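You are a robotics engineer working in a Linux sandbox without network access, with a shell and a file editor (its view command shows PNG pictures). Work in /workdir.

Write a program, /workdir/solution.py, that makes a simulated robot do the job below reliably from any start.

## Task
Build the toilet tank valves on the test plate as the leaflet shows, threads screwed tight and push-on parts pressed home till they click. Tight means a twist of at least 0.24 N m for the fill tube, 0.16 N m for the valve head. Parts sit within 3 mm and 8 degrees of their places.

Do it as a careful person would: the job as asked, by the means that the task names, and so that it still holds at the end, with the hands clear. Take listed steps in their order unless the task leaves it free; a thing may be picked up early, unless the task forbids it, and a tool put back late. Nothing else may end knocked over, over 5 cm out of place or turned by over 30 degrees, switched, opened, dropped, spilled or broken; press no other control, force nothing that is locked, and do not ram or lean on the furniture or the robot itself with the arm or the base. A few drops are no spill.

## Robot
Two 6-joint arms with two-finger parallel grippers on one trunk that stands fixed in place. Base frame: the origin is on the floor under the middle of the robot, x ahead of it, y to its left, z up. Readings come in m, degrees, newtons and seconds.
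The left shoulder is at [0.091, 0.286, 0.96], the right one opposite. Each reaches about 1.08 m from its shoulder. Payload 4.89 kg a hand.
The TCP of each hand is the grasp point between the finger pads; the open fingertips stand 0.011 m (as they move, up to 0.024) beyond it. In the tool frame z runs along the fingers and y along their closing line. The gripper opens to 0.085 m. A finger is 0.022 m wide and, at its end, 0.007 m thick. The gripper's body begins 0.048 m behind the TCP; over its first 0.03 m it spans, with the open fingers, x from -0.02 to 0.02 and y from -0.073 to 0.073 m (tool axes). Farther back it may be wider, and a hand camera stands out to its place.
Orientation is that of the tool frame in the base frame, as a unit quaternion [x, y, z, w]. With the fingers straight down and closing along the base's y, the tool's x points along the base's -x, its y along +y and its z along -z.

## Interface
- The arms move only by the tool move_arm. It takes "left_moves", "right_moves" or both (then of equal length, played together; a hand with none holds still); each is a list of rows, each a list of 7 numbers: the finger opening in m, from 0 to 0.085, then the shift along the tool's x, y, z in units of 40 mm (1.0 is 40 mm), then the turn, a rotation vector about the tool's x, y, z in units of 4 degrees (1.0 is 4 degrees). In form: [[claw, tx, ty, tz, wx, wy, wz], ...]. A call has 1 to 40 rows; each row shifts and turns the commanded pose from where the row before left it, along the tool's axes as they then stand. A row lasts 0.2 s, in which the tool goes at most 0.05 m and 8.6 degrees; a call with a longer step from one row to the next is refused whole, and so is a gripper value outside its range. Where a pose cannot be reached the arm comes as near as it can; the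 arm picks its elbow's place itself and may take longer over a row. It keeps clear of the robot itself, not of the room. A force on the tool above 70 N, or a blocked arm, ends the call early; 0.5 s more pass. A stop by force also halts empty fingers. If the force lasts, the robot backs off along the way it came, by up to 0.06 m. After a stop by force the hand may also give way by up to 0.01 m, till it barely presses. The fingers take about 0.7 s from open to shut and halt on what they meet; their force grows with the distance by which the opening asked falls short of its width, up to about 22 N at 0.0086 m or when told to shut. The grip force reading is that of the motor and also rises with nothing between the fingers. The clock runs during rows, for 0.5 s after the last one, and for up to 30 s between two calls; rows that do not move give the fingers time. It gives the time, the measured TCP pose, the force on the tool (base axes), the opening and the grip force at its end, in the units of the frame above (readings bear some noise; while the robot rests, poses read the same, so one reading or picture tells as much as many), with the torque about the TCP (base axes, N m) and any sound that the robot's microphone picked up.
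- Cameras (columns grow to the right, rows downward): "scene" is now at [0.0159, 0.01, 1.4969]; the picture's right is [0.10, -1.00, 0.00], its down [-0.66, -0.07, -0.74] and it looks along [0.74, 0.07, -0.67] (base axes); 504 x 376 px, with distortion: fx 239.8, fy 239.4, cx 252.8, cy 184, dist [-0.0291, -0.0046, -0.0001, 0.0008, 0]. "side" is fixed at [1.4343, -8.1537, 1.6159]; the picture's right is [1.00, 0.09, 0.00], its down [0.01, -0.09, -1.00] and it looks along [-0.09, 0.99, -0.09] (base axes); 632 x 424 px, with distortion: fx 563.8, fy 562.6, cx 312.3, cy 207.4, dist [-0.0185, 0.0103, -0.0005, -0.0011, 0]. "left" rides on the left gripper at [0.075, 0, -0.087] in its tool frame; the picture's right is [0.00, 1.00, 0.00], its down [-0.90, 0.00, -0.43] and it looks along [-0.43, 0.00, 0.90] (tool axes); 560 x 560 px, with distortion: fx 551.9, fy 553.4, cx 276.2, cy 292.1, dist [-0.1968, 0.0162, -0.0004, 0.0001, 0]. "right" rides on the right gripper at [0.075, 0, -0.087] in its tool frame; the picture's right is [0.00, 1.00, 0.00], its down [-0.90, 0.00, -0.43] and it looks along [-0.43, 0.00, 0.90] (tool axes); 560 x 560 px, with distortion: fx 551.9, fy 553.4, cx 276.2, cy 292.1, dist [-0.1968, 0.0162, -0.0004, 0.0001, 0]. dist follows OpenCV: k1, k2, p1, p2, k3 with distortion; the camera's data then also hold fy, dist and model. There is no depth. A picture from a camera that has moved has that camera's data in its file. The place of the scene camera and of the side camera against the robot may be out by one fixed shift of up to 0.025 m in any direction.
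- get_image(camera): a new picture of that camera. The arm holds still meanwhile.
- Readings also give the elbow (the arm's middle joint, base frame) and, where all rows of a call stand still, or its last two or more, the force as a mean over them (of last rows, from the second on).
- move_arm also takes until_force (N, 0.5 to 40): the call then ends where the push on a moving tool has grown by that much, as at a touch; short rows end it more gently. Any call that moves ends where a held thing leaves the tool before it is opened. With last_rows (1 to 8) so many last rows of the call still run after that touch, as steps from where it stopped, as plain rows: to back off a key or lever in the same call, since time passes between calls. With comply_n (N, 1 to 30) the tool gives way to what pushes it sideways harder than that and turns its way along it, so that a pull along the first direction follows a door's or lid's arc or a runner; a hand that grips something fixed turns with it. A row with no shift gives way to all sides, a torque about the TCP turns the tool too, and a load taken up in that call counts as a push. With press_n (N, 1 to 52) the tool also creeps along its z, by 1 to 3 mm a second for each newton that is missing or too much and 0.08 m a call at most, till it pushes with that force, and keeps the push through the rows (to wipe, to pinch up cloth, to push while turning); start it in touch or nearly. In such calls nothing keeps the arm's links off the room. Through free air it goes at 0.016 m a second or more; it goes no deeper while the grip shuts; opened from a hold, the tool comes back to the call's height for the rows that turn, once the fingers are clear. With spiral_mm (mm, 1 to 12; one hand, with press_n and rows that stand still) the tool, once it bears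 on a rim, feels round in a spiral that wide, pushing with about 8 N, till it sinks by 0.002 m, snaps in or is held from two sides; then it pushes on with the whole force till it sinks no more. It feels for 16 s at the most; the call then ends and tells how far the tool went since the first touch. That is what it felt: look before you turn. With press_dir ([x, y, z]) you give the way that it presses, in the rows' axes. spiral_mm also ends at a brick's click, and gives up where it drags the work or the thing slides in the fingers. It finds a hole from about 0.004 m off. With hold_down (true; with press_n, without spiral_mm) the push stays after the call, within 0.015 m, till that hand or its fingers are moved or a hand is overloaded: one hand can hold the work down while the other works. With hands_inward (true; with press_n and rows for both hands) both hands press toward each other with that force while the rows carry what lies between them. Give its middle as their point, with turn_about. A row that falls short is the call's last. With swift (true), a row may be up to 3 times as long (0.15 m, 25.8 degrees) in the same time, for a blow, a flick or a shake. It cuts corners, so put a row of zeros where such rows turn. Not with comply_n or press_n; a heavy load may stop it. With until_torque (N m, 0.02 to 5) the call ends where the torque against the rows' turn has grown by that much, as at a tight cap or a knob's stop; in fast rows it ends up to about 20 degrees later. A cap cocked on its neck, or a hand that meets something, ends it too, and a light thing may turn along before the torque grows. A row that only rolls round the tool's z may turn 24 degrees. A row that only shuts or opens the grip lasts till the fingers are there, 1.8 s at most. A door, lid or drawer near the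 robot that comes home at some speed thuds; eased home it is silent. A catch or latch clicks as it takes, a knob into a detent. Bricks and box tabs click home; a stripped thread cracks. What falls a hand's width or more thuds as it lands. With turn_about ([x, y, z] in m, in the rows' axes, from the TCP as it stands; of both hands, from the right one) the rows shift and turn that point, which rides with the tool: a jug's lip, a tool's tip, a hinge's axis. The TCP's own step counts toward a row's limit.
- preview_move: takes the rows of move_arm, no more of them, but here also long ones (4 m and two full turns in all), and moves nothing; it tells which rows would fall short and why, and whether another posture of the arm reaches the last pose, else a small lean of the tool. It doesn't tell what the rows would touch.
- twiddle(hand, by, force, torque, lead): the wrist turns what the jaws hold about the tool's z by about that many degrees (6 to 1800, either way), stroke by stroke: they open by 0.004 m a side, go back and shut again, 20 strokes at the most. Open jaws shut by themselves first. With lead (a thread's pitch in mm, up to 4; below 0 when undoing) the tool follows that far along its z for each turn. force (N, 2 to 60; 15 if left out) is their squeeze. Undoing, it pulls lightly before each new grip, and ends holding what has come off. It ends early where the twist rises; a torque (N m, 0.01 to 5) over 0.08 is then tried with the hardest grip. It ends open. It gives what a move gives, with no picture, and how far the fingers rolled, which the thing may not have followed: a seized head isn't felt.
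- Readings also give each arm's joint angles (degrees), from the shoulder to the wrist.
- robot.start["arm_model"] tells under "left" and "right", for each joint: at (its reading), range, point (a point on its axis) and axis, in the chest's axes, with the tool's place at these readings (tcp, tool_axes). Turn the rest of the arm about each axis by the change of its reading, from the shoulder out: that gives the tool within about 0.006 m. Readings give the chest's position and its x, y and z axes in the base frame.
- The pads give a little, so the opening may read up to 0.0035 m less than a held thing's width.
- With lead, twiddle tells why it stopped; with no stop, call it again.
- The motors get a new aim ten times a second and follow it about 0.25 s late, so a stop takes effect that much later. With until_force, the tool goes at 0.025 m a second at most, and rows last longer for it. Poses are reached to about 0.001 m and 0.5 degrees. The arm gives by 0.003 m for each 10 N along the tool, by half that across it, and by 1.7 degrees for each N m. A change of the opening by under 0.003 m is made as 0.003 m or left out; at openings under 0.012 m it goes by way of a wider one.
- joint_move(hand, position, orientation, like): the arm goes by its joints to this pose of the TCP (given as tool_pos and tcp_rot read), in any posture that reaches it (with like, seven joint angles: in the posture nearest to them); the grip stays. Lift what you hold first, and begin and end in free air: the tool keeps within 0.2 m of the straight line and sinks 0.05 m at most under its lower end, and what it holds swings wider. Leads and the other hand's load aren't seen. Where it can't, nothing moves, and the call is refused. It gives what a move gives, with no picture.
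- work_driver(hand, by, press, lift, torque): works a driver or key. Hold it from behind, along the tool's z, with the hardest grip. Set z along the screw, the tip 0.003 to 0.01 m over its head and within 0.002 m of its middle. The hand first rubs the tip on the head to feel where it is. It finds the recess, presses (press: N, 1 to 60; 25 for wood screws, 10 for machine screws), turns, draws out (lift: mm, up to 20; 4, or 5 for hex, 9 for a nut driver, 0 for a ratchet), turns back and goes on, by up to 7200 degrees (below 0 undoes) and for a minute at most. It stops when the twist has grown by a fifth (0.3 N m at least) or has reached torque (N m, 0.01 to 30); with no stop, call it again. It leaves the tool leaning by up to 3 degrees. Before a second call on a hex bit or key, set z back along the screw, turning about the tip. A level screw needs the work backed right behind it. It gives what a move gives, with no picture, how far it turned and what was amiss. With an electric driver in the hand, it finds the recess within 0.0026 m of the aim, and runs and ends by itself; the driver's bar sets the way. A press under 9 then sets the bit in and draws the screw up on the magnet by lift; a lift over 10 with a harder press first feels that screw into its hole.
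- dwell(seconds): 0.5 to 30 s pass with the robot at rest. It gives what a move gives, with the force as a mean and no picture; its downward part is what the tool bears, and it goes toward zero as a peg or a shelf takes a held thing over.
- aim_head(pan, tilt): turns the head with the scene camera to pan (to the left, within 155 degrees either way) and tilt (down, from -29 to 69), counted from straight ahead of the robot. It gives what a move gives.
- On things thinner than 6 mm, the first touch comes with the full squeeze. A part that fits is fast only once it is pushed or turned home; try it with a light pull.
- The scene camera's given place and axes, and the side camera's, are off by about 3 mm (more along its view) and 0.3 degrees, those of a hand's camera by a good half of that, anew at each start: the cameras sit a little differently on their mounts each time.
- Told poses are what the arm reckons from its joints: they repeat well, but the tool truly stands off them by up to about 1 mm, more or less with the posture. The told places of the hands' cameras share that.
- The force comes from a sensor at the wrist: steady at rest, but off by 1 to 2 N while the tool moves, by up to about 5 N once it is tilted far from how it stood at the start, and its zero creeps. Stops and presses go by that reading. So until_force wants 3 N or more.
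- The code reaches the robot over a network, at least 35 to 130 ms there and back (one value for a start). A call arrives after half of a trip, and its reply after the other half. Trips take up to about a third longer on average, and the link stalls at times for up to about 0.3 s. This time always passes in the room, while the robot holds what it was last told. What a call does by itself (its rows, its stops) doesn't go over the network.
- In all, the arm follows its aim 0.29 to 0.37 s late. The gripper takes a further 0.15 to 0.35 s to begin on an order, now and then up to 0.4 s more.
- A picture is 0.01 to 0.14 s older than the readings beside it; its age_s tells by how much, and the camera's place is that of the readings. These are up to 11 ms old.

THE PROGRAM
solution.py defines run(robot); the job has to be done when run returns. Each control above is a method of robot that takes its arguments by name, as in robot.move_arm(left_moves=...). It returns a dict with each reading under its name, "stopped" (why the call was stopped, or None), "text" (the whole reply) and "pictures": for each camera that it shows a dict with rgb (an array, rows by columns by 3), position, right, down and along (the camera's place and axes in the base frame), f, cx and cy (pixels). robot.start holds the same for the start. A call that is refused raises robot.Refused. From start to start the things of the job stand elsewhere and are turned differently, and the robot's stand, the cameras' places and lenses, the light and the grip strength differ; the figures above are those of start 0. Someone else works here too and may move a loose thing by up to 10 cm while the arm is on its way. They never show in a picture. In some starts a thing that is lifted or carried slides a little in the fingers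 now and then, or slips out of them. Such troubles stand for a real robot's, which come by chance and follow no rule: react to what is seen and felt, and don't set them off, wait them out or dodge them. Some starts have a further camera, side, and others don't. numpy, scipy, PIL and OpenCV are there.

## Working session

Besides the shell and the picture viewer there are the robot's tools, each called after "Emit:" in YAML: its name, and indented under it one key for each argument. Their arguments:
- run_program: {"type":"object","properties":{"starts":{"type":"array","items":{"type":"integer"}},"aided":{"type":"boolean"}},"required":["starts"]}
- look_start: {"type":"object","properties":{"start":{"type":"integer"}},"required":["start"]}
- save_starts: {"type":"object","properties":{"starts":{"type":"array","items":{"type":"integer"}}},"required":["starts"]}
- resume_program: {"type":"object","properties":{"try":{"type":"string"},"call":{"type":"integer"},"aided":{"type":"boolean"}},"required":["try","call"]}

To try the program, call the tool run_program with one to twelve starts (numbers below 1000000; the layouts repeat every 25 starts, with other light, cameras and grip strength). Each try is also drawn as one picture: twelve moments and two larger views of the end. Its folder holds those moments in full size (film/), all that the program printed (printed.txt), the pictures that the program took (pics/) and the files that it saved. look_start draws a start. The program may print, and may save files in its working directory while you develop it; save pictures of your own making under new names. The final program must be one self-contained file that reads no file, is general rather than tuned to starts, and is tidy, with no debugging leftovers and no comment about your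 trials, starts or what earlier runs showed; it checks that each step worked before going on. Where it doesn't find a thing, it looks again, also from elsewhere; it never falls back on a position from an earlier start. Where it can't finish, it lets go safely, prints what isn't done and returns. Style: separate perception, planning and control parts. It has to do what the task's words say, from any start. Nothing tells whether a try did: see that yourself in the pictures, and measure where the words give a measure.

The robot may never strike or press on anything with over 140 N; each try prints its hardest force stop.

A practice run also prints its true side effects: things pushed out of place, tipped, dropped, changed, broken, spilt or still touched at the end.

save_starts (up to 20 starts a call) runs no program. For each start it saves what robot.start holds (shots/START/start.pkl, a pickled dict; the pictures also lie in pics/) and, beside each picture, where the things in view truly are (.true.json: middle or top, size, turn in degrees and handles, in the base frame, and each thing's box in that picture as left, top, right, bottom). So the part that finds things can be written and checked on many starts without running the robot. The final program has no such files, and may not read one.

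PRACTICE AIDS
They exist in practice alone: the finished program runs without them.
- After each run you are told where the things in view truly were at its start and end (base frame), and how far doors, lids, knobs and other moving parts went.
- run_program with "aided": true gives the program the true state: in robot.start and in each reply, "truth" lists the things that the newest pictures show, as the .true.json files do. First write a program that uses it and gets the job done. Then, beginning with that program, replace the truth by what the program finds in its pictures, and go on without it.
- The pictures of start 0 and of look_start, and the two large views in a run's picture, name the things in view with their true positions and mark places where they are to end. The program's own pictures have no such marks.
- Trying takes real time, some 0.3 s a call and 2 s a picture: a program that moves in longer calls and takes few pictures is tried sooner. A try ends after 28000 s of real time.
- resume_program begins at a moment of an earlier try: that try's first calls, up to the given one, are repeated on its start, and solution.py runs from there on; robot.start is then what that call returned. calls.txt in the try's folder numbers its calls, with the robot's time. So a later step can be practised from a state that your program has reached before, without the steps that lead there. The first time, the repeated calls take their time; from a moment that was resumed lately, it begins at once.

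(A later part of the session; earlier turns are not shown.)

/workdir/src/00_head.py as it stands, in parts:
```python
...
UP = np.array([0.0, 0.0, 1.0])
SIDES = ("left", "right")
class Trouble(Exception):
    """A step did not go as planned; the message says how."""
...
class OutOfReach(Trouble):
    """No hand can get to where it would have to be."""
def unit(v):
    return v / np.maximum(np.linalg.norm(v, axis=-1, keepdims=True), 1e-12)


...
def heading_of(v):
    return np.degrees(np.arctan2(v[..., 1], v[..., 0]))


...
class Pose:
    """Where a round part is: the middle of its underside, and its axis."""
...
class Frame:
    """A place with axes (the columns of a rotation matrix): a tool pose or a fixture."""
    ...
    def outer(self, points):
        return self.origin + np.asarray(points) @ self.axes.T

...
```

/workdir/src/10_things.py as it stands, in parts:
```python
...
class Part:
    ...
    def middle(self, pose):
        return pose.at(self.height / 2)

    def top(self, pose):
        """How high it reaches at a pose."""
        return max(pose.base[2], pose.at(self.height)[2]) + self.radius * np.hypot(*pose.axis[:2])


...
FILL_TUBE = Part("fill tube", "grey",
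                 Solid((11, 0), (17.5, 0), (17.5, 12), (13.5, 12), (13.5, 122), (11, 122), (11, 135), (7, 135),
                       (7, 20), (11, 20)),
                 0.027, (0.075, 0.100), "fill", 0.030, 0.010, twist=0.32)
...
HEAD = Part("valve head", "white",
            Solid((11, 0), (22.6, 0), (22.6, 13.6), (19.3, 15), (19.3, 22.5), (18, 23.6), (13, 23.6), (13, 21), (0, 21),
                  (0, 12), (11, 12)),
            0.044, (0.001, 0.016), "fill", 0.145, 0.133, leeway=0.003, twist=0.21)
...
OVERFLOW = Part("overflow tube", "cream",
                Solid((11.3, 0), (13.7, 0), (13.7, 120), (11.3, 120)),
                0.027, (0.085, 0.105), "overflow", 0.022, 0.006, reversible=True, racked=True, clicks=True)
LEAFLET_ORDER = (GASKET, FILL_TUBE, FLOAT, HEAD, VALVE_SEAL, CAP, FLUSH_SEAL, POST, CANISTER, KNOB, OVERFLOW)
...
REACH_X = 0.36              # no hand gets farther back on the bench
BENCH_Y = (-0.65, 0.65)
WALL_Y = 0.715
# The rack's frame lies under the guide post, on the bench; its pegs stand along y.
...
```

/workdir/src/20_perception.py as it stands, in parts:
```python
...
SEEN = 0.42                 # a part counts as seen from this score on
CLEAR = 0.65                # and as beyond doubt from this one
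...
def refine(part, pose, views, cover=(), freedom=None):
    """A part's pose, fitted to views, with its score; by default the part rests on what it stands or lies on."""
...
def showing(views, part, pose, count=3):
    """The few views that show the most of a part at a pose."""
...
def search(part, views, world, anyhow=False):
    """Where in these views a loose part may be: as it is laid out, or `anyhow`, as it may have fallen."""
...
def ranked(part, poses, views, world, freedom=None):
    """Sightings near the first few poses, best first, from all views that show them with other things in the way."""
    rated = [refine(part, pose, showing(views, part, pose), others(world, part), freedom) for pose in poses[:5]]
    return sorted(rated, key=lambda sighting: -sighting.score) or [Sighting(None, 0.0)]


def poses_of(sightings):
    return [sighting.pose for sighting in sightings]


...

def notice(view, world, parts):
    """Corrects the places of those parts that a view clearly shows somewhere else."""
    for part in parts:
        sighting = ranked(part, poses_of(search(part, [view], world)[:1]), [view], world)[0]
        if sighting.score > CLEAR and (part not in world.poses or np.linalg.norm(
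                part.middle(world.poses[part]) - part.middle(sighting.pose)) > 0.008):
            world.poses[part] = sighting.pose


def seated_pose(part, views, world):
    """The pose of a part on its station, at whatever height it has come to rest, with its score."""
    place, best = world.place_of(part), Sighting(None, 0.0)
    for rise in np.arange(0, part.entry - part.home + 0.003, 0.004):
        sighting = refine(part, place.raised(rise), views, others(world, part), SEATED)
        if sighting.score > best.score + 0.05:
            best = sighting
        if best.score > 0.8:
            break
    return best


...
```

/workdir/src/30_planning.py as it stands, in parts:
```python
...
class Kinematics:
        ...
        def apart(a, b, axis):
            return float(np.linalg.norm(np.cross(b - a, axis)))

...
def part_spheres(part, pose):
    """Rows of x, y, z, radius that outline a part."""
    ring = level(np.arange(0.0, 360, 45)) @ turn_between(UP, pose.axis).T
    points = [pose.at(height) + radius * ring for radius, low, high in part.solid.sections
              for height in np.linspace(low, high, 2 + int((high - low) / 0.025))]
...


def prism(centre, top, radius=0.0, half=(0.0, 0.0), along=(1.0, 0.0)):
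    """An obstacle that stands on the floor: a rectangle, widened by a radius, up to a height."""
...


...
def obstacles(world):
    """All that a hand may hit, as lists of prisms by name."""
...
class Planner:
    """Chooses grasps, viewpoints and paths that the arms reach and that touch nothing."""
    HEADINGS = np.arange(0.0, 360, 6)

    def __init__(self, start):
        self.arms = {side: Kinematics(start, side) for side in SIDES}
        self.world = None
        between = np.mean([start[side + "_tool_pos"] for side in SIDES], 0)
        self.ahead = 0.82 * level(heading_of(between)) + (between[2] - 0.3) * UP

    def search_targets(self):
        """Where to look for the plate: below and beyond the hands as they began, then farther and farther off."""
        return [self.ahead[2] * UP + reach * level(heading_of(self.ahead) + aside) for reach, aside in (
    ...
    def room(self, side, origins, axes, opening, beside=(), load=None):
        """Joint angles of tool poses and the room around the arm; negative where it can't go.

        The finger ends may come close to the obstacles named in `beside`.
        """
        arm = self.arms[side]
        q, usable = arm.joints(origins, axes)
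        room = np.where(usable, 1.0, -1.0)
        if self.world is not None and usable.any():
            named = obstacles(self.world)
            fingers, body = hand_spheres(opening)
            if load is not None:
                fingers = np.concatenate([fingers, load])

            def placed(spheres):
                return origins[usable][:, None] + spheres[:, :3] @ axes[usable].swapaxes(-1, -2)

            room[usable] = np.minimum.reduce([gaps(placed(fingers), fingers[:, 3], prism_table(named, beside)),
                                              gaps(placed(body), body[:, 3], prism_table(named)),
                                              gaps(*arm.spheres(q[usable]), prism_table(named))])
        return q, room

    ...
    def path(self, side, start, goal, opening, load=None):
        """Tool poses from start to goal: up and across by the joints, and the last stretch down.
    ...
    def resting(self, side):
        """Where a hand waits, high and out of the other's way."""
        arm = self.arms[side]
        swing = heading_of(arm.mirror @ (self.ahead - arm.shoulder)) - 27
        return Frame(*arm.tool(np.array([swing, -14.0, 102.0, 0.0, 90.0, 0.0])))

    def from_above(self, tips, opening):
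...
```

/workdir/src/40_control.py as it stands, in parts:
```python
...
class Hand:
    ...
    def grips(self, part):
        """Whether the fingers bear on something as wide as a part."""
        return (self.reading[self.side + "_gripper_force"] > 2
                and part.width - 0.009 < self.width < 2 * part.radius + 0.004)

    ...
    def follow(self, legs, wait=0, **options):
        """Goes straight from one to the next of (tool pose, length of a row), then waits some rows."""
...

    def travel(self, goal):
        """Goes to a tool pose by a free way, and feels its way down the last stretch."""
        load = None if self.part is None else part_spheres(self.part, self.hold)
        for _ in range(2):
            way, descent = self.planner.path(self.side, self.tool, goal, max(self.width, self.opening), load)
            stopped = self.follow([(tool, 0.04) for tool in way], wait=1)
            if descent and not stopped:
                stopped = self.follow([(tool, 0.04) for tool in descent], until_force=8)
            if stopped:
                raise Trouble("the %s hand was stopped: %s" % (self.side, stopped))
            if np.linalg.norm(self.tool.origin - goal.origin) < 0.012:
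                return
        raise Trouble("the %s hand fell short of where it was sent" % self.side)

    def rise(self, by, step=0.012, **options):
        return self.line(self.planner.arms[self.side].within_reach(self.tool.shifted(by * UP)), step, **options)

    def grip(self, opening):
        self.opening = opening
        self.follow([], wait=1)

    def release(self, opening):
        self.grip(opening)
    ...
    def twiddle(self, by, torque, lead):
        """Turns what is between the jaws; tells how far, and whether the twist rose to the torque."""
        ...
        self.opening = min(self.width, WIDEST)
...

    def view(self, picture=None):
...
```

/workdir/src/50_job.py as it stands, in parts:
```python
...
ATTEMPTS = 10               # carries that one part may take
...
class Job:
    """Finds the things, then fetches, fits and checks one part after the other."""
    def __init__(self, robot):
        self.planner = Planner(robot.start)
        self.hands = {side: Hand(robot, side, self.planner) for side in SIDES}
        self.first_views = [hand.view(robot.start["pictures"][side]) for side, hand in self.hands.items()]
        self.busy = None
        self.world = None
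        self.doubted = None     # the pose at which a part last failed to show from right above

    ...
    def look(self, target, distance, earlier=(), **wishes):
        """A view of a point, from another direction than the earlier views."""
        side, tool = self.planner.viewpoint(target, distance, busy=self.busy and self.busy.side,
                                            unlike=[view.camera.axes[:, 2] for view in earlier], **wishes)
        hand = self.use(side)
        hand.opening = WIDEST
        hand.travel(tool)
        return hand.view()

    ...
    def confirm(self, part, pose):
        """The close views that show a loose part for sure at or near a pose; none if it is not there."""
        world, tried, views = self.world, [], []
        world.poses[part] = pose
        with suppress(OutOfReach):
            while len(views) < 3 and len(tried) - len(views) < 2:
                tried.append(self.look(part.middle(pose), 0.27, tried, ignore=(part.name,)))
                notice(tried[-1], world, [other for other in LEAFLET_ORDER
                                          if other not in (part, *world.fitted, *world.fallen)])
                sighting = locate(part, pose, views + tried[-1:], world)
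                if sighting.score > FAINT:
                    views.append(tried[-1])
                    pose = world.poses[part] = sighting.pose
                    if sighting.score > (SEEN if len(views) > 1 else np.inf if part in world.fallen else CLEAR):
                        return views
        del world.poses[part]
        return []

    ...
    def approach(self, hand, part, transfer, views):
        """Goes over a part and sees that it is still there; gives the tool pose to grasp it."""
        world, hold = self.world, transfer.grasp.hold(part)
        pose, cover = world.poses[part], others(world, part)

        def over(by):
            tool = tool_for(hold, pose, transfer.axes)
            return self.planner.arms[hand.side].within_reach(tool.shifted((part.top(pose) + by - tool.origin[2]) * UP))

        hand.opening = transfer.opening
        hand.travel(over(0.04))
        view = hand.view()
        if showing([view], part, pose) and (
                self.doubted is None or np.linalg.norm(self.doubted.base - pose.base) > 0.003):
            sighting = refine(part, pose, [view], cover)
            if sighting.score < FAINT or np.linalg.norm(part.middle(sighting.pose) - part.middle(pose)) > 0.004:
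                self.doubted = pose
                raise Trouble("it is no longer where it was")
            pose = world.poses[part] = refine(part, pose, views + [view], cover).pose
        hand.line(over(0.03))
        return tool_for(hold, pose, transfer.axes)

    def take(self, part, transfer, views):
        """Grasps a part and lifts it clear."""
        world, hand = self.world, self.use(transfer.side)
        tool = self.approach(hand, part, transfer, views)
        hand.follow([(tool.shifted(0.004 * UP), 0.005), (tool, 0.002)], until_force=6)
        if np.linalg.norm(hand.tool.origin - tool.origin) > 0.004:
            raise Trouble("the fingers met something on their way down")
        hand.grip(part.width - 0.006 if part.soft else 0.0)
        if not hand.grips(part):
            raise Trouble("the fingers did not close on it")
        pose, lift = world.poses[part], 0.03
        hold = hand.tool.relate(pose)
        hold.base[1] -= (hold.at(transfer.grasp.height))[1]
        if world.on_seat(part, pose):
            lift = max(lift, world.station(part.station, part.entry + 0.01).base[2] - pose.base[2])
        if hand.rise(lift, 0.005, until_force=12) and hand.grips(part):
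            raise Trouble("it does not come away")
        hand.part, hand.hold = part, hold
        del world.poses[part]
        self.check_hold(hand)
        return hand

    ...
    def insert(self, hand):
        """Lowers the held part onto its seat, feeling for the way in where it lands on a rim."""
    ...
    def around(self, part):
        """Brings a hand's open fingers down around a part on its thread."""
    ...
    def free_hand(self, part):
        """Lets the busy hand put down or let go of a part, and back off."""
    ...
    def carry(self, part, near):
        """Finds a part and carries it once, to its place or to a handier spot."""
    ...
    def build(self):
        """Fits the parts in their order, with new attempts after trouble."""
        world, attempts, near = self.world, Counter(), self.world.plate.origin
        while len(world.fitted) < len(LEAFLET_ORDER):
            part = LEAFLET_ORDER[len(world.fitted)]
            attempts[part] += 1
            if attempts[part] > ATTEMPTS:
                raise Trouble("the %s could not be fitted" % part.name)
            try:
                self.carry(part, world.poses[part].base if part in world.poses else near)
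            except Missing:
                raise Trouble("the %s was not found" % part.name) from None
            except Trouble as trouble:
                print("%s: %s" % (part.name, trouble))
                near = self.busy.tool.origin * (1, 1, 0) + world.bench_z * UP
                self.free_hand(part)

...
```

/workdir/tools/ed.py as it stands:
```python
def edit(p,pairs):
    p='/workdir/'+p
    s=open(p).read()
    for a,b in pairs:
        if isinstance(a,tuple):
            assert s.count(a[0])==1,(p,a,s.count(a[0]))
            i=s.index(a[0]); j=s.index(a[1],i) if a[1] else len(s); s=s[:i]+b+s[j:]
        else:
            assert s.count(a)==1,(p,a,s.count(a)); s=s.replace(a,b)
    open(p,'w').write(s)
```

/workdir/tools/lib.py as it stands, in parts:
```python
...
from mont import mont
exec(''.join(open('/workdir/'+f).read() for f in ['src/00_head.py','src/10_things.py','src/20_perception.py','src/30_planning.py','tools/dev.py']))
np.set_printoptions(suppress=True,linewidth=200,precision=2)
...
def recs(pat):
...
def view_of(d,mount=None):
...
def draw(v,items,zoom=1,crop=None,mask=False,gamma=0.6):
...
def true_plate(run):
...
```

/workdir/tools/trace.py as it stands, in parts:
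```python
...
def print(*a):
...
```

```bash
cd /workdir && tail -12 runs/016_start8/log.txt | cut -c1-260; tail -8 runs/016_start8/calls.txt | cut -c1-200; echo; awk '/== find flush seal/{f=1} /== find guide/{f=0} f' runs/016_start7/log.txt | cut -c1-230; grep -n "knob" -B2 -A8 runs/016_start7/log.txt | sed -n 5,30p | cut -c1-200
```

```text
find_plate 0.31 [805.4 -22.1 774.9]
find_plate 0.41 [865.1 341.8 520.2]
find_plate 0.77 [818.6 -21.6 769.2]
find_plate 0.86 [822.2 -21.4 763.3]
calibrate 0.84 [820.9 -21.1 764.8] 0.03 [ 0.6  0.2 -1.4]
find_plate 0.89 [818.6 -20.8 768.6]
calibrate 0.87 [820.1 -21.6 768.7] -0.15 [-0.3  0.8  1.5]
  #32 96s l 16  [0.6034, -0.2314, 1.0525] F [-0.1, 0.2, 0.9] Tz -0.01 w 0.0853 0.1  ['left hand out of reach, approached as far as the arm can: row 15 (row 15: the arm would meet the other arm; short by 0.015 m and 1.0 degrees)']
  #33 97s l 2  [0.6035, -0.232, 1.0525] F [0.0, -0.3, 0.9] Tz 0.0 w 0.0853 0.1  ['left hand out of reach, approached as far as the arm can: row 1 (row 1: the arm would meet the other arm; short by 0.014 m and 1.0 degrees)']
Stopped: the left hand fell short of where it was sent.
Not fitted: shank gasket, fill tube, float cup, valve head, valve seal, valve cap, flush seal, guide post, flush canister, stop knob, overflow tube.
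END 103s
27 85.5 s get_image
28 89.6 s move_arm
29 89.6 s get_image
30 92.0 s move_arm
31 92.0 s get_image
32 95.8 s move_arm
33 96.7 s move_arm
34 102.9 s move_arm

== find flush seal #181
 locate 0.96 1 (array([ -40.7, -237.1,  -26. ]), array([  0.,  -0., 100.])) err [ 0.4  0.2 -0.4] tilt 0
 found 1 views score 0.96 [ -40.7 -237.1  -26. ] [  0.  -0. 100.] err [ 0.4  0.2 -0.4] tilt 0
 take right tilt 0 h 3 x 0 d 0 open 74 spot None cost 0.0
  #186 646s r 5 {'until_force': 8} [0.779, -0.3065, 0.7888] F [0.4, -0.4, 0.0] Tz -0.01 w 0.074 0.1  
  #189 650s r 6 {'until_force': 6} [0.7779, -0.3064, 0.7626] F [0.8, -0.2, 0.3] Tz -0.02 w 0.074 0.0  
  #190 652s r 1  [0.7777, -0.3062, 0.7628] F [0.9, 2.0, 0.1] Tz -0.01 w 0.0567 2.8 row 1 (right hand): the held thing left the tool 
  #191 654s r 7 {'until_force': 12} [0.7777, -0.3062, 0.7881] F [0.7, -0.2, -0.4] Tz -0.04 w 0.0548 0.9 row 7 (right hand): the held thing left the tool 
flush seal: it left the fingers
== find flush seal #193
 locate 0.95 1 (array([ -40.7, -236.5,  -26. ]), array([  0.,   0., 100.])) err [ 0.4 -0.3 -0.4] tilt 0
 locate 0.94 2 (array([ -40.9, -236.8,  -26. ]), array([  0.,  -0., 100.])) err [ 0.2 -0.5 -0.4] tilt 0
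 found 2 views score 0.93 [ -40.9 -236.8  -26. ] [  0.  -0. 100.] err [ 0.2 -0.5 -0.4] tilt 0
 take right tilt 0 h 3 x 0 d 0 open 74 spot None cost 0.0
  #201 679s r 5 {'until_force': 8} [0.7781, -0.307, 0.7882] F [0.7, 0.0, 0.3] Tz -0.03 w 0.074 0.1  
  #204 682s r 6 {'until_force': 6} [0.7782, -0.3068, 0.762] F [0.3, 0.0, 0.2] Tz 0.0 w 0.074 0.0  
  #205 684s r 1  [0.7781, -0.3068, 0.7624] F [0.2, -0.2, 0.1] Tz -0.01 w 0.0564 0.1 row 1 (right hand): the held thing left the tool 
flush seal: the fingers did not close on it
== find flush seal #207
 locate 0.96 1 (array([ -41.1, -236.3,  -26. ]), array([  0.,  -0., 100.])) err [ 0.  -0.  -0.4] tilt 0
 locate 0.92 2 (array([ -41.3, -236.5,  -26. ]), array([ -0.,  -0., 100.])) err [-0.2 -0.2 -0.4] tilt 0
 found 2 views score 0.92 [ -41.3 -236.5  -26. ] [ -0.  -0. 100.] err [-0.2 -0.2 -0.4] tilt 0
 take right tilt 0 h 3 x 0 d 0 open 74 spot None cost 0.0
  #213 705s r 5 {'until_force': 8} [0.7774, -0.3062, 0.7887] F [0.6, -0.1, 0.0] Tz -0.01 w 0.074 0.0  
  #216 708s r 6 {'until_force': 6} [0.7776, -0.306, 0.7627] F [0.8, -0.3, -0.1] Tz -0.02 w 0.074 0.2  
  #218 711s r 7 {'until_force': 12} [0.7778, -0.3057, 0.77] F [0.0, -0.2, -0.8] Tz -0.04 w 0.0532 9.3 row 2 (right hand): the held thing left the tool 
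flush seal: it does not come away
== find flush seal #220
 locate 0.94 1 (array([ -40.5, -235.2,  -26. ]), array([ -0.,  -0., 100.])) err [ 0.6 -0.  -0.4] tilt 0
 locate 0.92 2 (array([ -40.7, -235.6,  -26. ]), array([ -0.,  -0., 100.])) err [ 0.4 -0.4 -0.4] tilt 0
 found 2 views score 0.91 [ -40.7 -235.6  -26. ] [ -0.  -0. 100.] err [ 0.4 -0.4 -0.4] tilt 0
 take right tilt 0 h 3 x 0 d 0 open 74 spot None cost 0.0
  #226 732s r 5 {'until_force': 8} [0.7785, -0.3052, 0.7892] F [0.6, 0.1, 0.4] Tz -0.01 w 0.0745 0.1  
  #229 736s r 6 {'until_force': 6} [0.7788, -0.3051, 0.7628] F [0.2, 0.0, 0.2] Tz -0.01 w 0.0745 0.1  
  #230 738s r 1  [0.7787, -0.3051, 0.762] F [0.2, -0.3, 0.0] Tz 0.0 w 0.0543 4.5 row 1 (right hand): the held thing left the tool 
  #231 740s r 7 {'until_force': 12} [0.779, -0.3048, 0.7928] F [0.2, -0.2, -0.5] Tz -0.03 w 0.0537 5.9  
 held 0.85 moved [0.1 0.1 0.3] 0.0 err [ 0.6  0.4 -1. ] tilt 0
  #234 745s r 1 {'until_force': 8} [0.8208, -0.0859, 0.8185] F [0.5, 0.3, -0.3] Tz -0.02 w 0.0537 6.3  
 held 0.72 moved [-0.2  0.1  0.1] 0.1 err [ 0.6  0.2 -1.4] tilt 0
  #237 750s r 14 {'until_force': 4} [0.8208, -0.0844, 0.7949] F [0.4, 0.2, 1.4] Tz -0.03 w 0.0581 25.5 row 13 (right hand): FORCE 
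 inserted [0.5 0.8 0.5]
  #241 757s r 1 {'until_force': 8} [0.771, -0.0957, 0.9146] F [-0.1, -0.2, -0.6] Tz -0.03 w 0.0853 0.1  
 seated 0.80 [-0.6  0.3  1. ] err [-0.6 -0.6  0.5] tilt 0
182- found 1 views score 1.00 [  99.4 -282.6  -26. ] [ -0.  -0. 100.] err [0.3 0.1 0.3] tilt 0
183- take right tilt 0 h 2 x 0 d 0 open 44 spot None cost 0.0
184-  #286 856s r 4 {'until_force': 8} [0.9181, -0.3531, 0.7992] F [0.4, 0.0, -0.1] Tz 0.0 w 0.044 0.1  
185-  #289 860s r 7 {'until_force': 6} [0.9189, -0.3531, 0.7663] F [0.8, -0.1, 0.7] Tz 0.0 w 0.044 0.1  
186-  #291 864s r 7 {'until_force': 12} [0.919, -0.3533, 0.7969] F [0.1, 0.1, -0.6] Tz -0.04 w 0.0281 25.5  
187- held 0.96 moved [0.2 0.1 0.2] 0.0 err [ 0.2 -0.  -0.3] tilt 0
188-  #294 871s r 2 {'until_force': 8} [0.8204, -0.0848, 0.9336] F [0.6, 0.1, 0.1] Tz -0.01 w 0.0281 25.7  
--
192-  #298 877s r 5 {'press_n': 15} [0.8214, -0.0845, 0.9123] F [-1.7, -1.1, 14.7] Tz -0.01 w 0.0281 25.4  
193-  #299 879s r 5 {'press_n': 21} [0.8216, -0.0848, 0.908] F [0.3, -0.2, 16.5] Tz -0.02 w 0.0281 26.3  
194:PUSH from top stop knob
195-  #303 888s r 14 {'until_force': 4} [0.8204, -0.0849, 0.9291] F [0.6, 0.1, 1.0] Tz 0.0 w 0.0 15.8 row 12 (right hand): FORCE 
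196-  #304 889s r 5 {'press_n': 22} [0.8205, -0.0852, 0.9277] F [-1.5, -0.9, 19.8] Tz 0.01 w 0.0 15.9  ['heard: snap']
197- seated 0.67 [0.1 0.2 0.8] err [0.1 0.2 0.1] tilt 0
198-== find overflow tube #307
199- locate 1.00 1 (array([ 48.6, 250.6, -18. ]), array([ -0.,  -0., 100.])) err [-0.3  0.4  0.3] tilt 0
200- found 1 views score 0.99 [ 48.6 250.6 -18. ] [ -0.  -0. 100.] err [-0.3  0.4  0.3] tilt 0
201- take left tilt 20 h 105 x 0 d 12 open 43 spot None cost 0.3
202-  #314 909s l 9 {'until_force': 6} [0.8651, 0.1822, 0.8655] F [0.0, -0.4, -0.4] Tz 0.03 w 0.0432 0.1  
```

```bash
cd /workdir && for p in "flush seal" "shank gasket" "valve seal"; do echo "$p"; for f in runs/016_start*/log.txt; do awk -v p="== find $p" 'index($0,"== find")==1{f=(index($0,p)==1)} f' $f | grep -E "until_force': (12|8|4)" | sed -E 's/.* w ([0-9.]+) ([0-9.]+).*/\1:\2/' | tr '\n' ' '; echo $f | cut -c9-17; done; done; awk '/== find valve seal/{f=1} /== find valve cap/{f=0} f' runs/016_start2/log.txt | cut -c1-230 | head -24
```

```text
flush seal
0.0745:0.0 0.0545:7.3 0.0545:7.2 0.0595:30.4 0.0853:0.0 _start1/l
0.0743:0.1 0.0541:6.7 0.0541:7.4 0.0584:24.5 0.0851:0.0 _start10/
0.0739:0.0 0.0543:5.8 0.0543:6.0 0.0588:18.0 0.0851:0.1 _start16/
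0.0745:0.0 0.0543:8.1 0.0543:8.2 0.0599:32.1 0.0848:0.0 _start2/l
0.0742:0.1 0.0541:6.6 0.0541:6.1 0.0584:27.2 0.0851:0.1 _start5/l
0.074:0.1 0.0548:0.9 0.074:0.1 0.074:0.0 0.0532:9.3 0.0745:0.1 0.0537:5.9 0.0537:6.3 0.0581:25.5 0.0853:0.1 _start7/l
_start8/l
0.074:0.0 0.0541:5.8 0.0541:6.1 0.0585:19.4 0.0852:0.0 _start9/l
shank gasket
0.0573:0.0 0.038:11.0 0.038:10.0 0.0413:21.2 0.0415:24.8 _start1/l
0.0573:0.0 0.0384:10.4 0.0384:10.2 0.038:9.4 0.0421:25.1 _start10/
0.0571:0.0 0.0381:8.3 0.0381:7.8 0.0381:8.2 0.0409:15.2 _start16/
0.0572:0.0 0.0381:10.0 0.0381:10.3 0.0416:29.2 _start2/l
0.0571:0.0 0.038:10.9 0.038:10.0 0.038:11.1 0.0419:25.4 _start5/l
0.0572:0.0 0.0383:10.7 0.0383:10.7 0.0421:26.1 _start7/l
_start8/l
0.0571:0.2 0.0384:9.2 0.0384:9.4 0.0417:19.9 _start9/l
valve seal
0.04:0.1 0.0232:19.1 0.0232:18.7 0.0232:19.1 _start1/l
0.0405:0.0 0.0232:14.9 0.0232:15.1 0.0232:15.2 _start10/
0.04:0.0 0.0232:14.4 0.0232:15.0 0.0232:14.8 _start16/
0.0405:0.1 0.0232:21.5 0.04:0.0 0.0227:21.2 0.0227:21.1 0.0227:21.4 0.0227:20.3 _start2/l
0.0399:0.0 0.0228:19.7 0.0228:20.3 0.0228:19.7 _start5/l
0.0853:0.1 0.04:0.1 0.0232:15.2 0.0232:15.4 0.0227:15.9 _start7/l
_start8/l
0.0405:0.0 0.0231:12.8 0.0231:13.6 0.0231:13.3 _start9/l
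== find valve seal #123
 locate 0.94 1 (array([-116. ,  207.4,  -26. ]), array([ -0.,  -0., 100.])) err [-0.1  0.1 -0.8] tilt 0
 found 1 views score 0.94 [-116.   207.4  -26. ] [ -0.  -0. 100.] err [-0.1  0.1 -0.8] tilt 0
 take right tilt 0 h 4 x 0 d 0 open 40 spot None cost 0.0
  #127 459s r 5 {'until_force': 8} [0.7037, 0.0883, 0.7908] F [-0.1, 0.0, 1.0] Tz 0.01 w 0.0405 0.1  
  #130 462s r 6 {'until_force': 6} [0.7032, 0.0886, 0.7663] F [0.7, -0.1, 0.2] Tz 0.0 w 0.0405 0.1  
  #132 466s r 7 {'until_force': 12} [0.7033, 0.0886, 0.7967] F [0.4, -0.4, -0.8] Tz -0.02 w 0.0232 21.5  
 held 0.70 moved [-0.1  0.  -0.1] 0.0 err [ 0.6 -0.2 -0.7] tilt 2
  #134 469s r 18  [0.7034, 0.0876, 0.9607] F [0.4, -0.4, -0.5] Tz -0.02 w 0.0184 0.0 row 10 (right hand): the held thing left the tool ['heard: thud']
valve seal: the right hand was stopped: stopped in row 10 (right hand): the held thing left the tool; the commanded pose is now the measured one
== find valve seal #136
 locate 0.99 1 (array([-120.2,  208.9,  -14. ]), array([   0.,    0., -100.])) err [-1.2  0.6 -0.8] tilt 0
 locate 0.96 2 (array([-119.3,  209.3,  -26. ]), array([ -0.,  -0., 100.])) err [-0.4  1.  -0.8] tilt 0
 found 2 views score 0.96 [-119.3  209.3  -26. ] [ -0.  -0. 100.] err [-0.4  1.  -0.8] tilt 0
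 take right tilt 0 h 4 x 0 d 0 open 40 spot None cost 0.0
  #144 491s r 5 {'until_force': 8} [0.7002, 0.0902, 0.7916] F [0.9, 0.1, 0.3] Tz 0.0 w 0.04 0.0  
  #147 494s r 6 {'until_force': 6} [0.7011, 0.0897, 0.766] F [0.1, -0.1, 0.1] Tz 0.0 w 0.04 0.1  
  #149 498s r 7 {'until_force': 12} [0.7009, 0.0896, 0.797] F [0.1, 0.0, -0.8] Tz -0.04 w 0.0227 21.2  
 held 0.79 moved [-0.2  0.  -0.1] 0.0 err [ 0.7  0.6 -0.7] tilt 0
  #152 504s r 2 {'until_force': 8} [0.8206, -0.0241, 0.9609] F [0.2, -0.3, 0.4] Tz 0.0 w 0.0227 21.1  
 held 0.95 moved [-0.5  0.   3.6] 4.6 err [ 0.6  0.  -1.5] tilt 0
  #155 511s r 2 {'until_force': 8} [0.8207, -0.0257, 0.9653] F [0.6, 0.2, -0.3] Tz 0.01 w 0.0227 21.4  
 held 0.99 moved [0.  0.  0.1] 0.0 err [ 0.5 -0.1 -1. ] tilt 4
  #158 515s r 15 {'until_force': 4} [0.8212, -0.0262, 0.9508] F [-0.3, 0.6, 0.5] Tz -0.01 w 0.0227 20.3 row 13 (right hand): FORCE 
```

```bash
cd /workdir && cat > tmp/x.py <<'E'
import sys; sys.path.insert(0,'/workdir/tools')
from lib import *
pl=true_plate('016_start5')
for d in recs('016_start5'):
    if d['f'].endswith('v108.pkl'):
        v=view_of(d); pose=Pose(pl.outer([0.2629,0.6235,-0.018])); s=refine(OVERFLOW,pose,[v]); print(s.score)
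        cv2.imwrite('tmp/m.png',draw(v,[(OVERFLOW.solid,s.pose)],gamma=1))
E
python tmp/x.py
```

```text
0.6350775513346708
```

View /workdir/tmp/m.png

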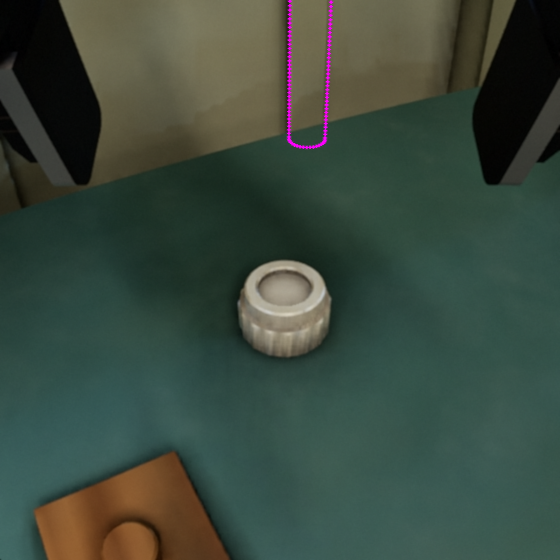

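```bash
cd /workdir && python - <<'E'
import sys; sys.path.insert(0,'/workdir/tools')
from ed import edit
edit('src/10_things.py',[
('''BENCH_Y = (-0.65, 0.65)
''','''BENCH_Y = (-0.63, 0.60)     # where a part can stand, clear of the edges
'''),
])
edit('src/20_perception.py',[
(('def notice(view','def seated_pose'),'''def notice(view, world, parts):
    """Corrects the places of those parts that a view clearly shows to have been moved."""
    for part in filter(world.poses.__contains__, parts):
        sighting = ranked(part, poses_of(search(part, [view], world)[:1]), [view], world)[0]
        if sighting.score > CLEAR and 0.008 < part.apart(sighting.pose, world.poses[part]) < 0.2:
            world.poses[part] = sighting.pose


'''),
])
edit('src/10_things.py',[
('''    def top(self, pose):''','''    def apart(self, pose, other):
        return np.linalg.norm(self.middle(pose) - self.middle(other))

    def top(self, pose):'''),
])
edit('src/30_planning.py',[
('''        if self.world is not None and usable.any():
            named = obstacles(self.world)
''','''        if usable.any():
            named = dict(obstacles(self.world) if self.world else {}, arm=[self._resting_arm(SIDES[side == "left"])])
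'''),
('''        swing = heading_of(arm.mirror @ (self.ahead - arm.shoulder)) - 27
        return Frame(*arm.tool(np.array([swing, -14.0, 102.0, 0.0, 90.0, 0.0])))
''','''        swing = heading_of(arm.mirror @ (self.ahead - arm.shoulder)) - self.SWING_ASIDE[side]
        return Frame(*arm.tool(np.array([swing, -14.0, 102.0, 0.0, 90.0, 0.0])))

    def _resting_arm(self, side):
        shoulder, tool = self.arms[side].shoulder, self.resting(side).origin
        along = (tool - shoulder)[:2]
        return prism((shoulder + tool) / 2, 1.6, 0.09, (np.linalg.norm(along) / 2, 0.0), unit(along))
'''),
('''    HEADINGS = np.arange(0.0, 360, 6)
''','''    HEADINGS = np.arange(0.0, 360, 6)
    SWING_ASIDE = {"left": 27, "right": 50}     # for an arm at rest; the left one has a wall beside it
'''),
])
edit('src/40_control.py',[
(('    def travel(self','    def rise('),'''    def travel(self, goal, within=0.012):
        """Goes to a tool pose by a free way, and feels its way down the last stretch."""
        load = None if self.part is None else part_spheres(self.part, self.hold)
        for _ in range(3):
            way, descent = self.planner.path(self.side, self.tool, goal, max(self.width, self.opening), load)
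            stopped = self.follow([(tool, 0.04) for tool in way], wait=1)
            if descent and not stopped:
                stopped = self.follow([(tool, 0.04) for tool in descent], until_force=8)
            if self.part is not None and not self.grips(self.part):
                raise Trouble("it left the fingers")
            if self.blocked(stopped):
                raise Trouble("the %s hand met something: %s" % (self.side, stopped))
            if not stopped and np.linalg.norm(self.tool.origin - goal.origin) < within:
                return
        raise OutOfReach("the %s hand fell short of where it was sent" % self.side)

    @staticmethod
    def blocked(stopped):
        """Whether a call was stopped by something in the way; a soft part that works in the fingers also stops it."""
        return bool(stopped) and "left the tool" not in stopped

'''),
('''        self.opening = opening
        self.follow([], wait=1)
''','''        self.opening = opening
        if self.follow([], wait=1):
            self.follow([], wait=4)
'''),
])
edit('src/50_job.py',[
('''        hand.travel(tool)
        return hand.view()''','''        hand.travel(tool, within=0.06)
        return hand.view()'''),
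('''        self.doubted = None     #''','''        self.attempts = Counter()
        self.doubted = None     #'''),
('''        world, attempts, near = self.world, Counter(), self.world.plate.origin''','''        world, near = self.world, self.world.plate.origin'''),
('''            attempts[part] += 1
            if attempts[part] > ATTEMPTS:''','''            self.attempts[part] += 1
            if self.attempts[part] > ATTEMPTS:'''),
('''                    if sighting.score > (SEEN if len(views) > 1 else np.inf if part in world.fallen else CLEAR):
''','''                    if sighting.score > SEEN and (len(views) > 1 or sighting.score > CLEAR and not wary):
'''),
('''        world.poses[part] = pose
        with suppress(OutOfReach):''','''        world.poses[part], wary = pose, part in world.fallen or self.attempts[part] != 1
        with suppress(OutOfReach):'''),
('''np.linalg.norm(part.middle(sighting.pose) - part.middle(pose)) > 0.004''','''part.apart(sighting.pose, pose) > 0.004'''),
('''        if showing([view], part, pose) and (
                self.doubted is None or np.linalg.norm(self.doubted.base - pose.base) > 0.003):''','''        if showing([view], part, pose) and (self.doubted is None or part.apart(self.doubted, pose) > 0.003):'''),
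('''        hand.grip(part.width - 0.006 if part.soft else 0.0)''','''        hand.grip(part.width - 0.0075 if part.soft else 0.0)'''),
('''        if hand.rise(lift, 0.005, until_force=12) and hand.grips(part):''','''        if hand.blocked(hand.rise(lift, 0.005, until_force=12)):'''),
])
edit('src/40_control.py',[("part.width - 0.009 < self.width","part.width - 0.010 < self.width")])
E
cat > tools/stage1.py <<'E'

# ---- staged: strip torque test and unscrew test
def _stage(job):
    w=job.world
    def upto(n):
        while len(w.fitted)<n:
            p=LEAFLET_ORDER[len(w.fitted)]; job.attempts[p]+=1
            try: job.carry(p,w.poses[p].base if p in w.poses else job.busy.tool.origin*(1,1,0)+w.bench_z*UP)
            except Trouble as t: print(p.name,t); job.free_hand(p)
    for n,p in ((2,FILL_TUBE),(4,HEAD)):
        upto(n)
        w.fitted.pop(); print('REDO',p.name)
        upto(n)
    for p in (HEAD,):
        h=job.around(p)
        for tq in (0.25,0.3,0.36,0.43,0.5,0.6,0.75,0.9,1.1):
            a=h.twiddle(60,tq,2); print(p.name,tq,a,h.reading['stopped'],re.findall('heard.*',h.reading['text']))
            if 'crack' in h.reading['text']: break
        h.rise(0.05)
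Job.build=_stage
E
cat > tools/stage2.py <<'E'

def _stage(job):
    w=job.world
    def upto(n):
        while len(w.fitted)<n:
            p=LEAFLET_ORDER[len(w.fitted)]; job.attempts[p]+=1
            try: job.carry(p,w.poses[p].base if p in w.poses else job.busy.tool.origin*(1,1,0)+w.bench_z*UP)
            except Trouble as t: print(p.name,t); job.free_hand(p)
    upto(2)
    for p in (FILL_TUBE,):
        h=job.around(p)
        for tq in (0.36,0.43,0.5,0.6,0.75,0.9,1.1):
            a=h.twiddle(60,tq,2); print(p.name,tq,a,h.reading['stopped'],re.findall('heard.*',h.reading['text']))
            if 'crack' in h.reading['text']: break
        h.rise(0.05)
Job.build=_stage
E
cat > tmp/st.py <<'E'

E
cat tools/stage1.py > tmp/s12.py; echo "_s1=Job.build" >> tmp/s12.py; cat tools/stage2.py >> tmp/s12.py; cat >> tmp/s12.py <<'E'
_s2=Job.build
Job.build=lambda j:(_s1 if j.world.plate.origin[1]>-0.05 else _s2)(j)
E
tools/build.sh tmp/s12.py
```

```text
2021 solution.py
```

Emit:
run_program:
  starts: [8,2]
  aided: true

```text
start 8: the program ran to its end; ended at 10090 s after 3565 calls; force stops 0; side effects: none; picture: runs/017_start8/film.png
truly, at the start (base frame, m): shank gasket middle [0.781, 0.301, 0.745], turned 12.0 degrees; float cup middle [0.645, -0.006, 0.764], turned 53.0 degrees; valve seal middle [0.72, 0.237, 0.746], turned 151.0 degrees; flush seal middle [0.677, -0.237, 0.745], turned 95.0 degrees; flush canister middle [0.945, -0.031, 0.782], turned 143.0 degrees; fill tube middle [0.88, 0.15, 0.756], turned 160.0 degrees; valve head middle [0.708, 0.32, 0.753], turned -88.0 degrees; valve cap middle [0.696, 0.462, 0.751], turned 104.0 degrees; guide post middle [0.87, 0.3, 0.81], turned -90.0 degrees; stop knob middle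 [0.794, -0.237, 0.749], turned 23.0 degrees; overflow tube middle [0.87, 0.23, 0.808], turned -90.0 degrees
truly, at the end (base frame, m): shank gasket middle [0.82, 0.076, 0.771], turned -20.0 degrees; float cup middle [0.82, 0.076, 0.812], turned 45.0 degrees; valve seal middle [0.72, 0.237, 0.746], turned 151.0 degrees; flush seal middle [0.677, -0.237, 0.745], turned 95.0 degrees; flush canister middle [0.945, -0.031, 0.782], turned 143.0 degrees; fill tube middle [0.82, 0.075, 0.843], turned 152.0 degrees; valve head middle [0.82, 0.075, 0.912], turned 82.0 degrees; valve cap middle [0.696, 0.462, 0.751], turned 104.0 degrees; guide post middle [0.87, 0.3, 0.81], turned -90.0 degrees; stop knob middle [0.794, -0.237, 0.749], turned 23.0 degrees; overflow tube middle [0.87, 0.23, 0.808], turned -90.0 degrees
 does not go onto its seat
#2372 valve head it does not go onto its seat
#2402 valve head it does not go onto its seat
#2432 valve head it does not go onto its seat
#2462 valve head it does not go onto its seat
#2492 valve head it does not go onto its seat
#2522 valve head it does not go onto its seat
#2552 valve head it does not go onto its seat
#2582 valve head it does not go onto its seat
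#2612 valve head it does not go onto its seat
#2642 valve head it does not go onto its seat
#2672 valve head it does not go onto its seat
#2702 valve head it does not go onto its seat
#2732 valve head it does not go onto its seat
#2762 valve head it does not go onto its seat
#2792 valve head it does not go onto its seat
#2822 valve head it does not go onto its seat
#2852 valve head it does not go onto its seat
#2882 valve head it does not go onto its seat
#2912 valve head it does not go onto its seat
#2942 valve head it does not go onto its seat
#2972 valve head it does not go onto its seat
#3002 valve head it does not go onto its seat
#3032 valve head it does not go onto its seat
#3062 valve head it does not go onto its seat
#3092 valve head it does not go onto its seat
#3122 valve head it does not go onto its seat
#3152 valve head it does not go onto its seat
#3182 valve head it does not go onto its seat
#3212 valve head it does not go onto its seat
#3242 valve head it does not go onto its seat
#3272 valve head it does not go onto its seat
#3302 valve head it does not go onto its seat
#3332 valve head it does not go onto its seat
#3362 valve head it does not go onto its seat
#3392 valve head it does not go onto its seat
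#3422 valve head it does not go onto its seat
#3452 valve head it does not go onto its seat
#3482 valve head it does not go onto its seat
#3512 valve head it does not go onto its seat
#3555 valve head 0.25 (1.0, True) the twist at the wrist rose to the torque asked for []
#3556 valve head 0.3 (0.0, True) the twist at the wrist rose to the torque asked for []
#3557 valve head 0.36 (0.0, True) the twist at the wrist rose to the torque asked for []
#3558 valve head 0.43 (0.0, True) the twist at the wrist rose to the torque asked for []
#3559 valve head 0.5 (0.0, True) the twist at the wrist rose to the torque asked for []
#3560 valve head 0.6 (24.0, True) the twist at the wrist rose to the torque asked for []
#3561 valve head 0.75 (60.0, False) None []
#3562 valve head 0.9 (60.0, False) None []
#3563 valve head 1.1 (60.0, False) None []
#3565 END 10090s

start 2: the program ran to its end; ended at 388 s after 94 calls; force stops 0; side effects: none; picture: runs/017_start2/film.png
truly, at the start (base frame, m): shank gasket middle [0.766, 0.112, 0.745], turned -22.0 degrees; float cup middle [0.685, -0.031, 0.764], turned 39.0 degrees; valve seal middle [0.704, 0.088, 0.746], turned -170.0 degrees; flush seal middle [0.649, -0.345, 0.745], turned 41.0 degrees; flush canister middle [0.946, -0.105, 0.782], turned 168.0 degrees; fill tube middle [0.743, 0.312, 0.756], turned 47.0 degrees; valve head middle [0.639, 0.085, 0.753], turned -41.0 degrees; valve cap middle [0.691, 0.198, 0.751], turned -98.0 degrees; guide post middle [0.87, 0.2, 0.81], turned -90.0 degrees; stop knob middle [0.971, -0.366, 0.749], turned -9.0 degrees; overflow tube middle [0.87, 0.13, 0.808], turned -90.0 degrees
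truly, at the end (base frame, m): shank gasket middle [0.821, -0.025, 0.771], turned -36.0 degrees; float cup middle [0.685, -0.031, 0.764], turned 39.0 degrees; valve seal middle [0.704, 0.088, 0.746], turned -170.0 degrees; flush seal middle [0.649, -0.345, 0.745], turned 41.0 degrees; flush canister middle [0.946, -0.105, 0.782], turned 168.0 degrees; fill tube middle [0.82, -0.025, 0.843], turned 134.0 degrees; valve head middle [0.639, 0.085, 0.753], turned -41.0 degrees; valve cap middle [0.691, 0.198, 0.751], turned -98.0 degrees; guide post middle [0.87, 0.2, 0.81], turned -90.0 degrees; stop knob middle [0.971, -0.366, 0.749], turned -9.0 degrees; overflow tube middle [0.87, 0.13, 0.808], turned -90.0 degrees
#86 fill tube 0.36 (0.0, True) the twist at the wrist rose to the torque asked for []
#87 fill tube 0.43 (0.0, True) the twist at the wrist rose to the torque asked for []
#88 fill tube 0.5 (6.0, True) the twist at the wrist rose to the torque asked for []
#89 fill tube 0.6 (0.0, True) the twist at the wrist rose to the torque asked for []
#90 fill tube 0.75 (60.0, False) None []
#91 fill tube 0.9 (60.0, False) None []
#92 fill tube 1.1 (60.0, False) None []
#94 END 388s
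```

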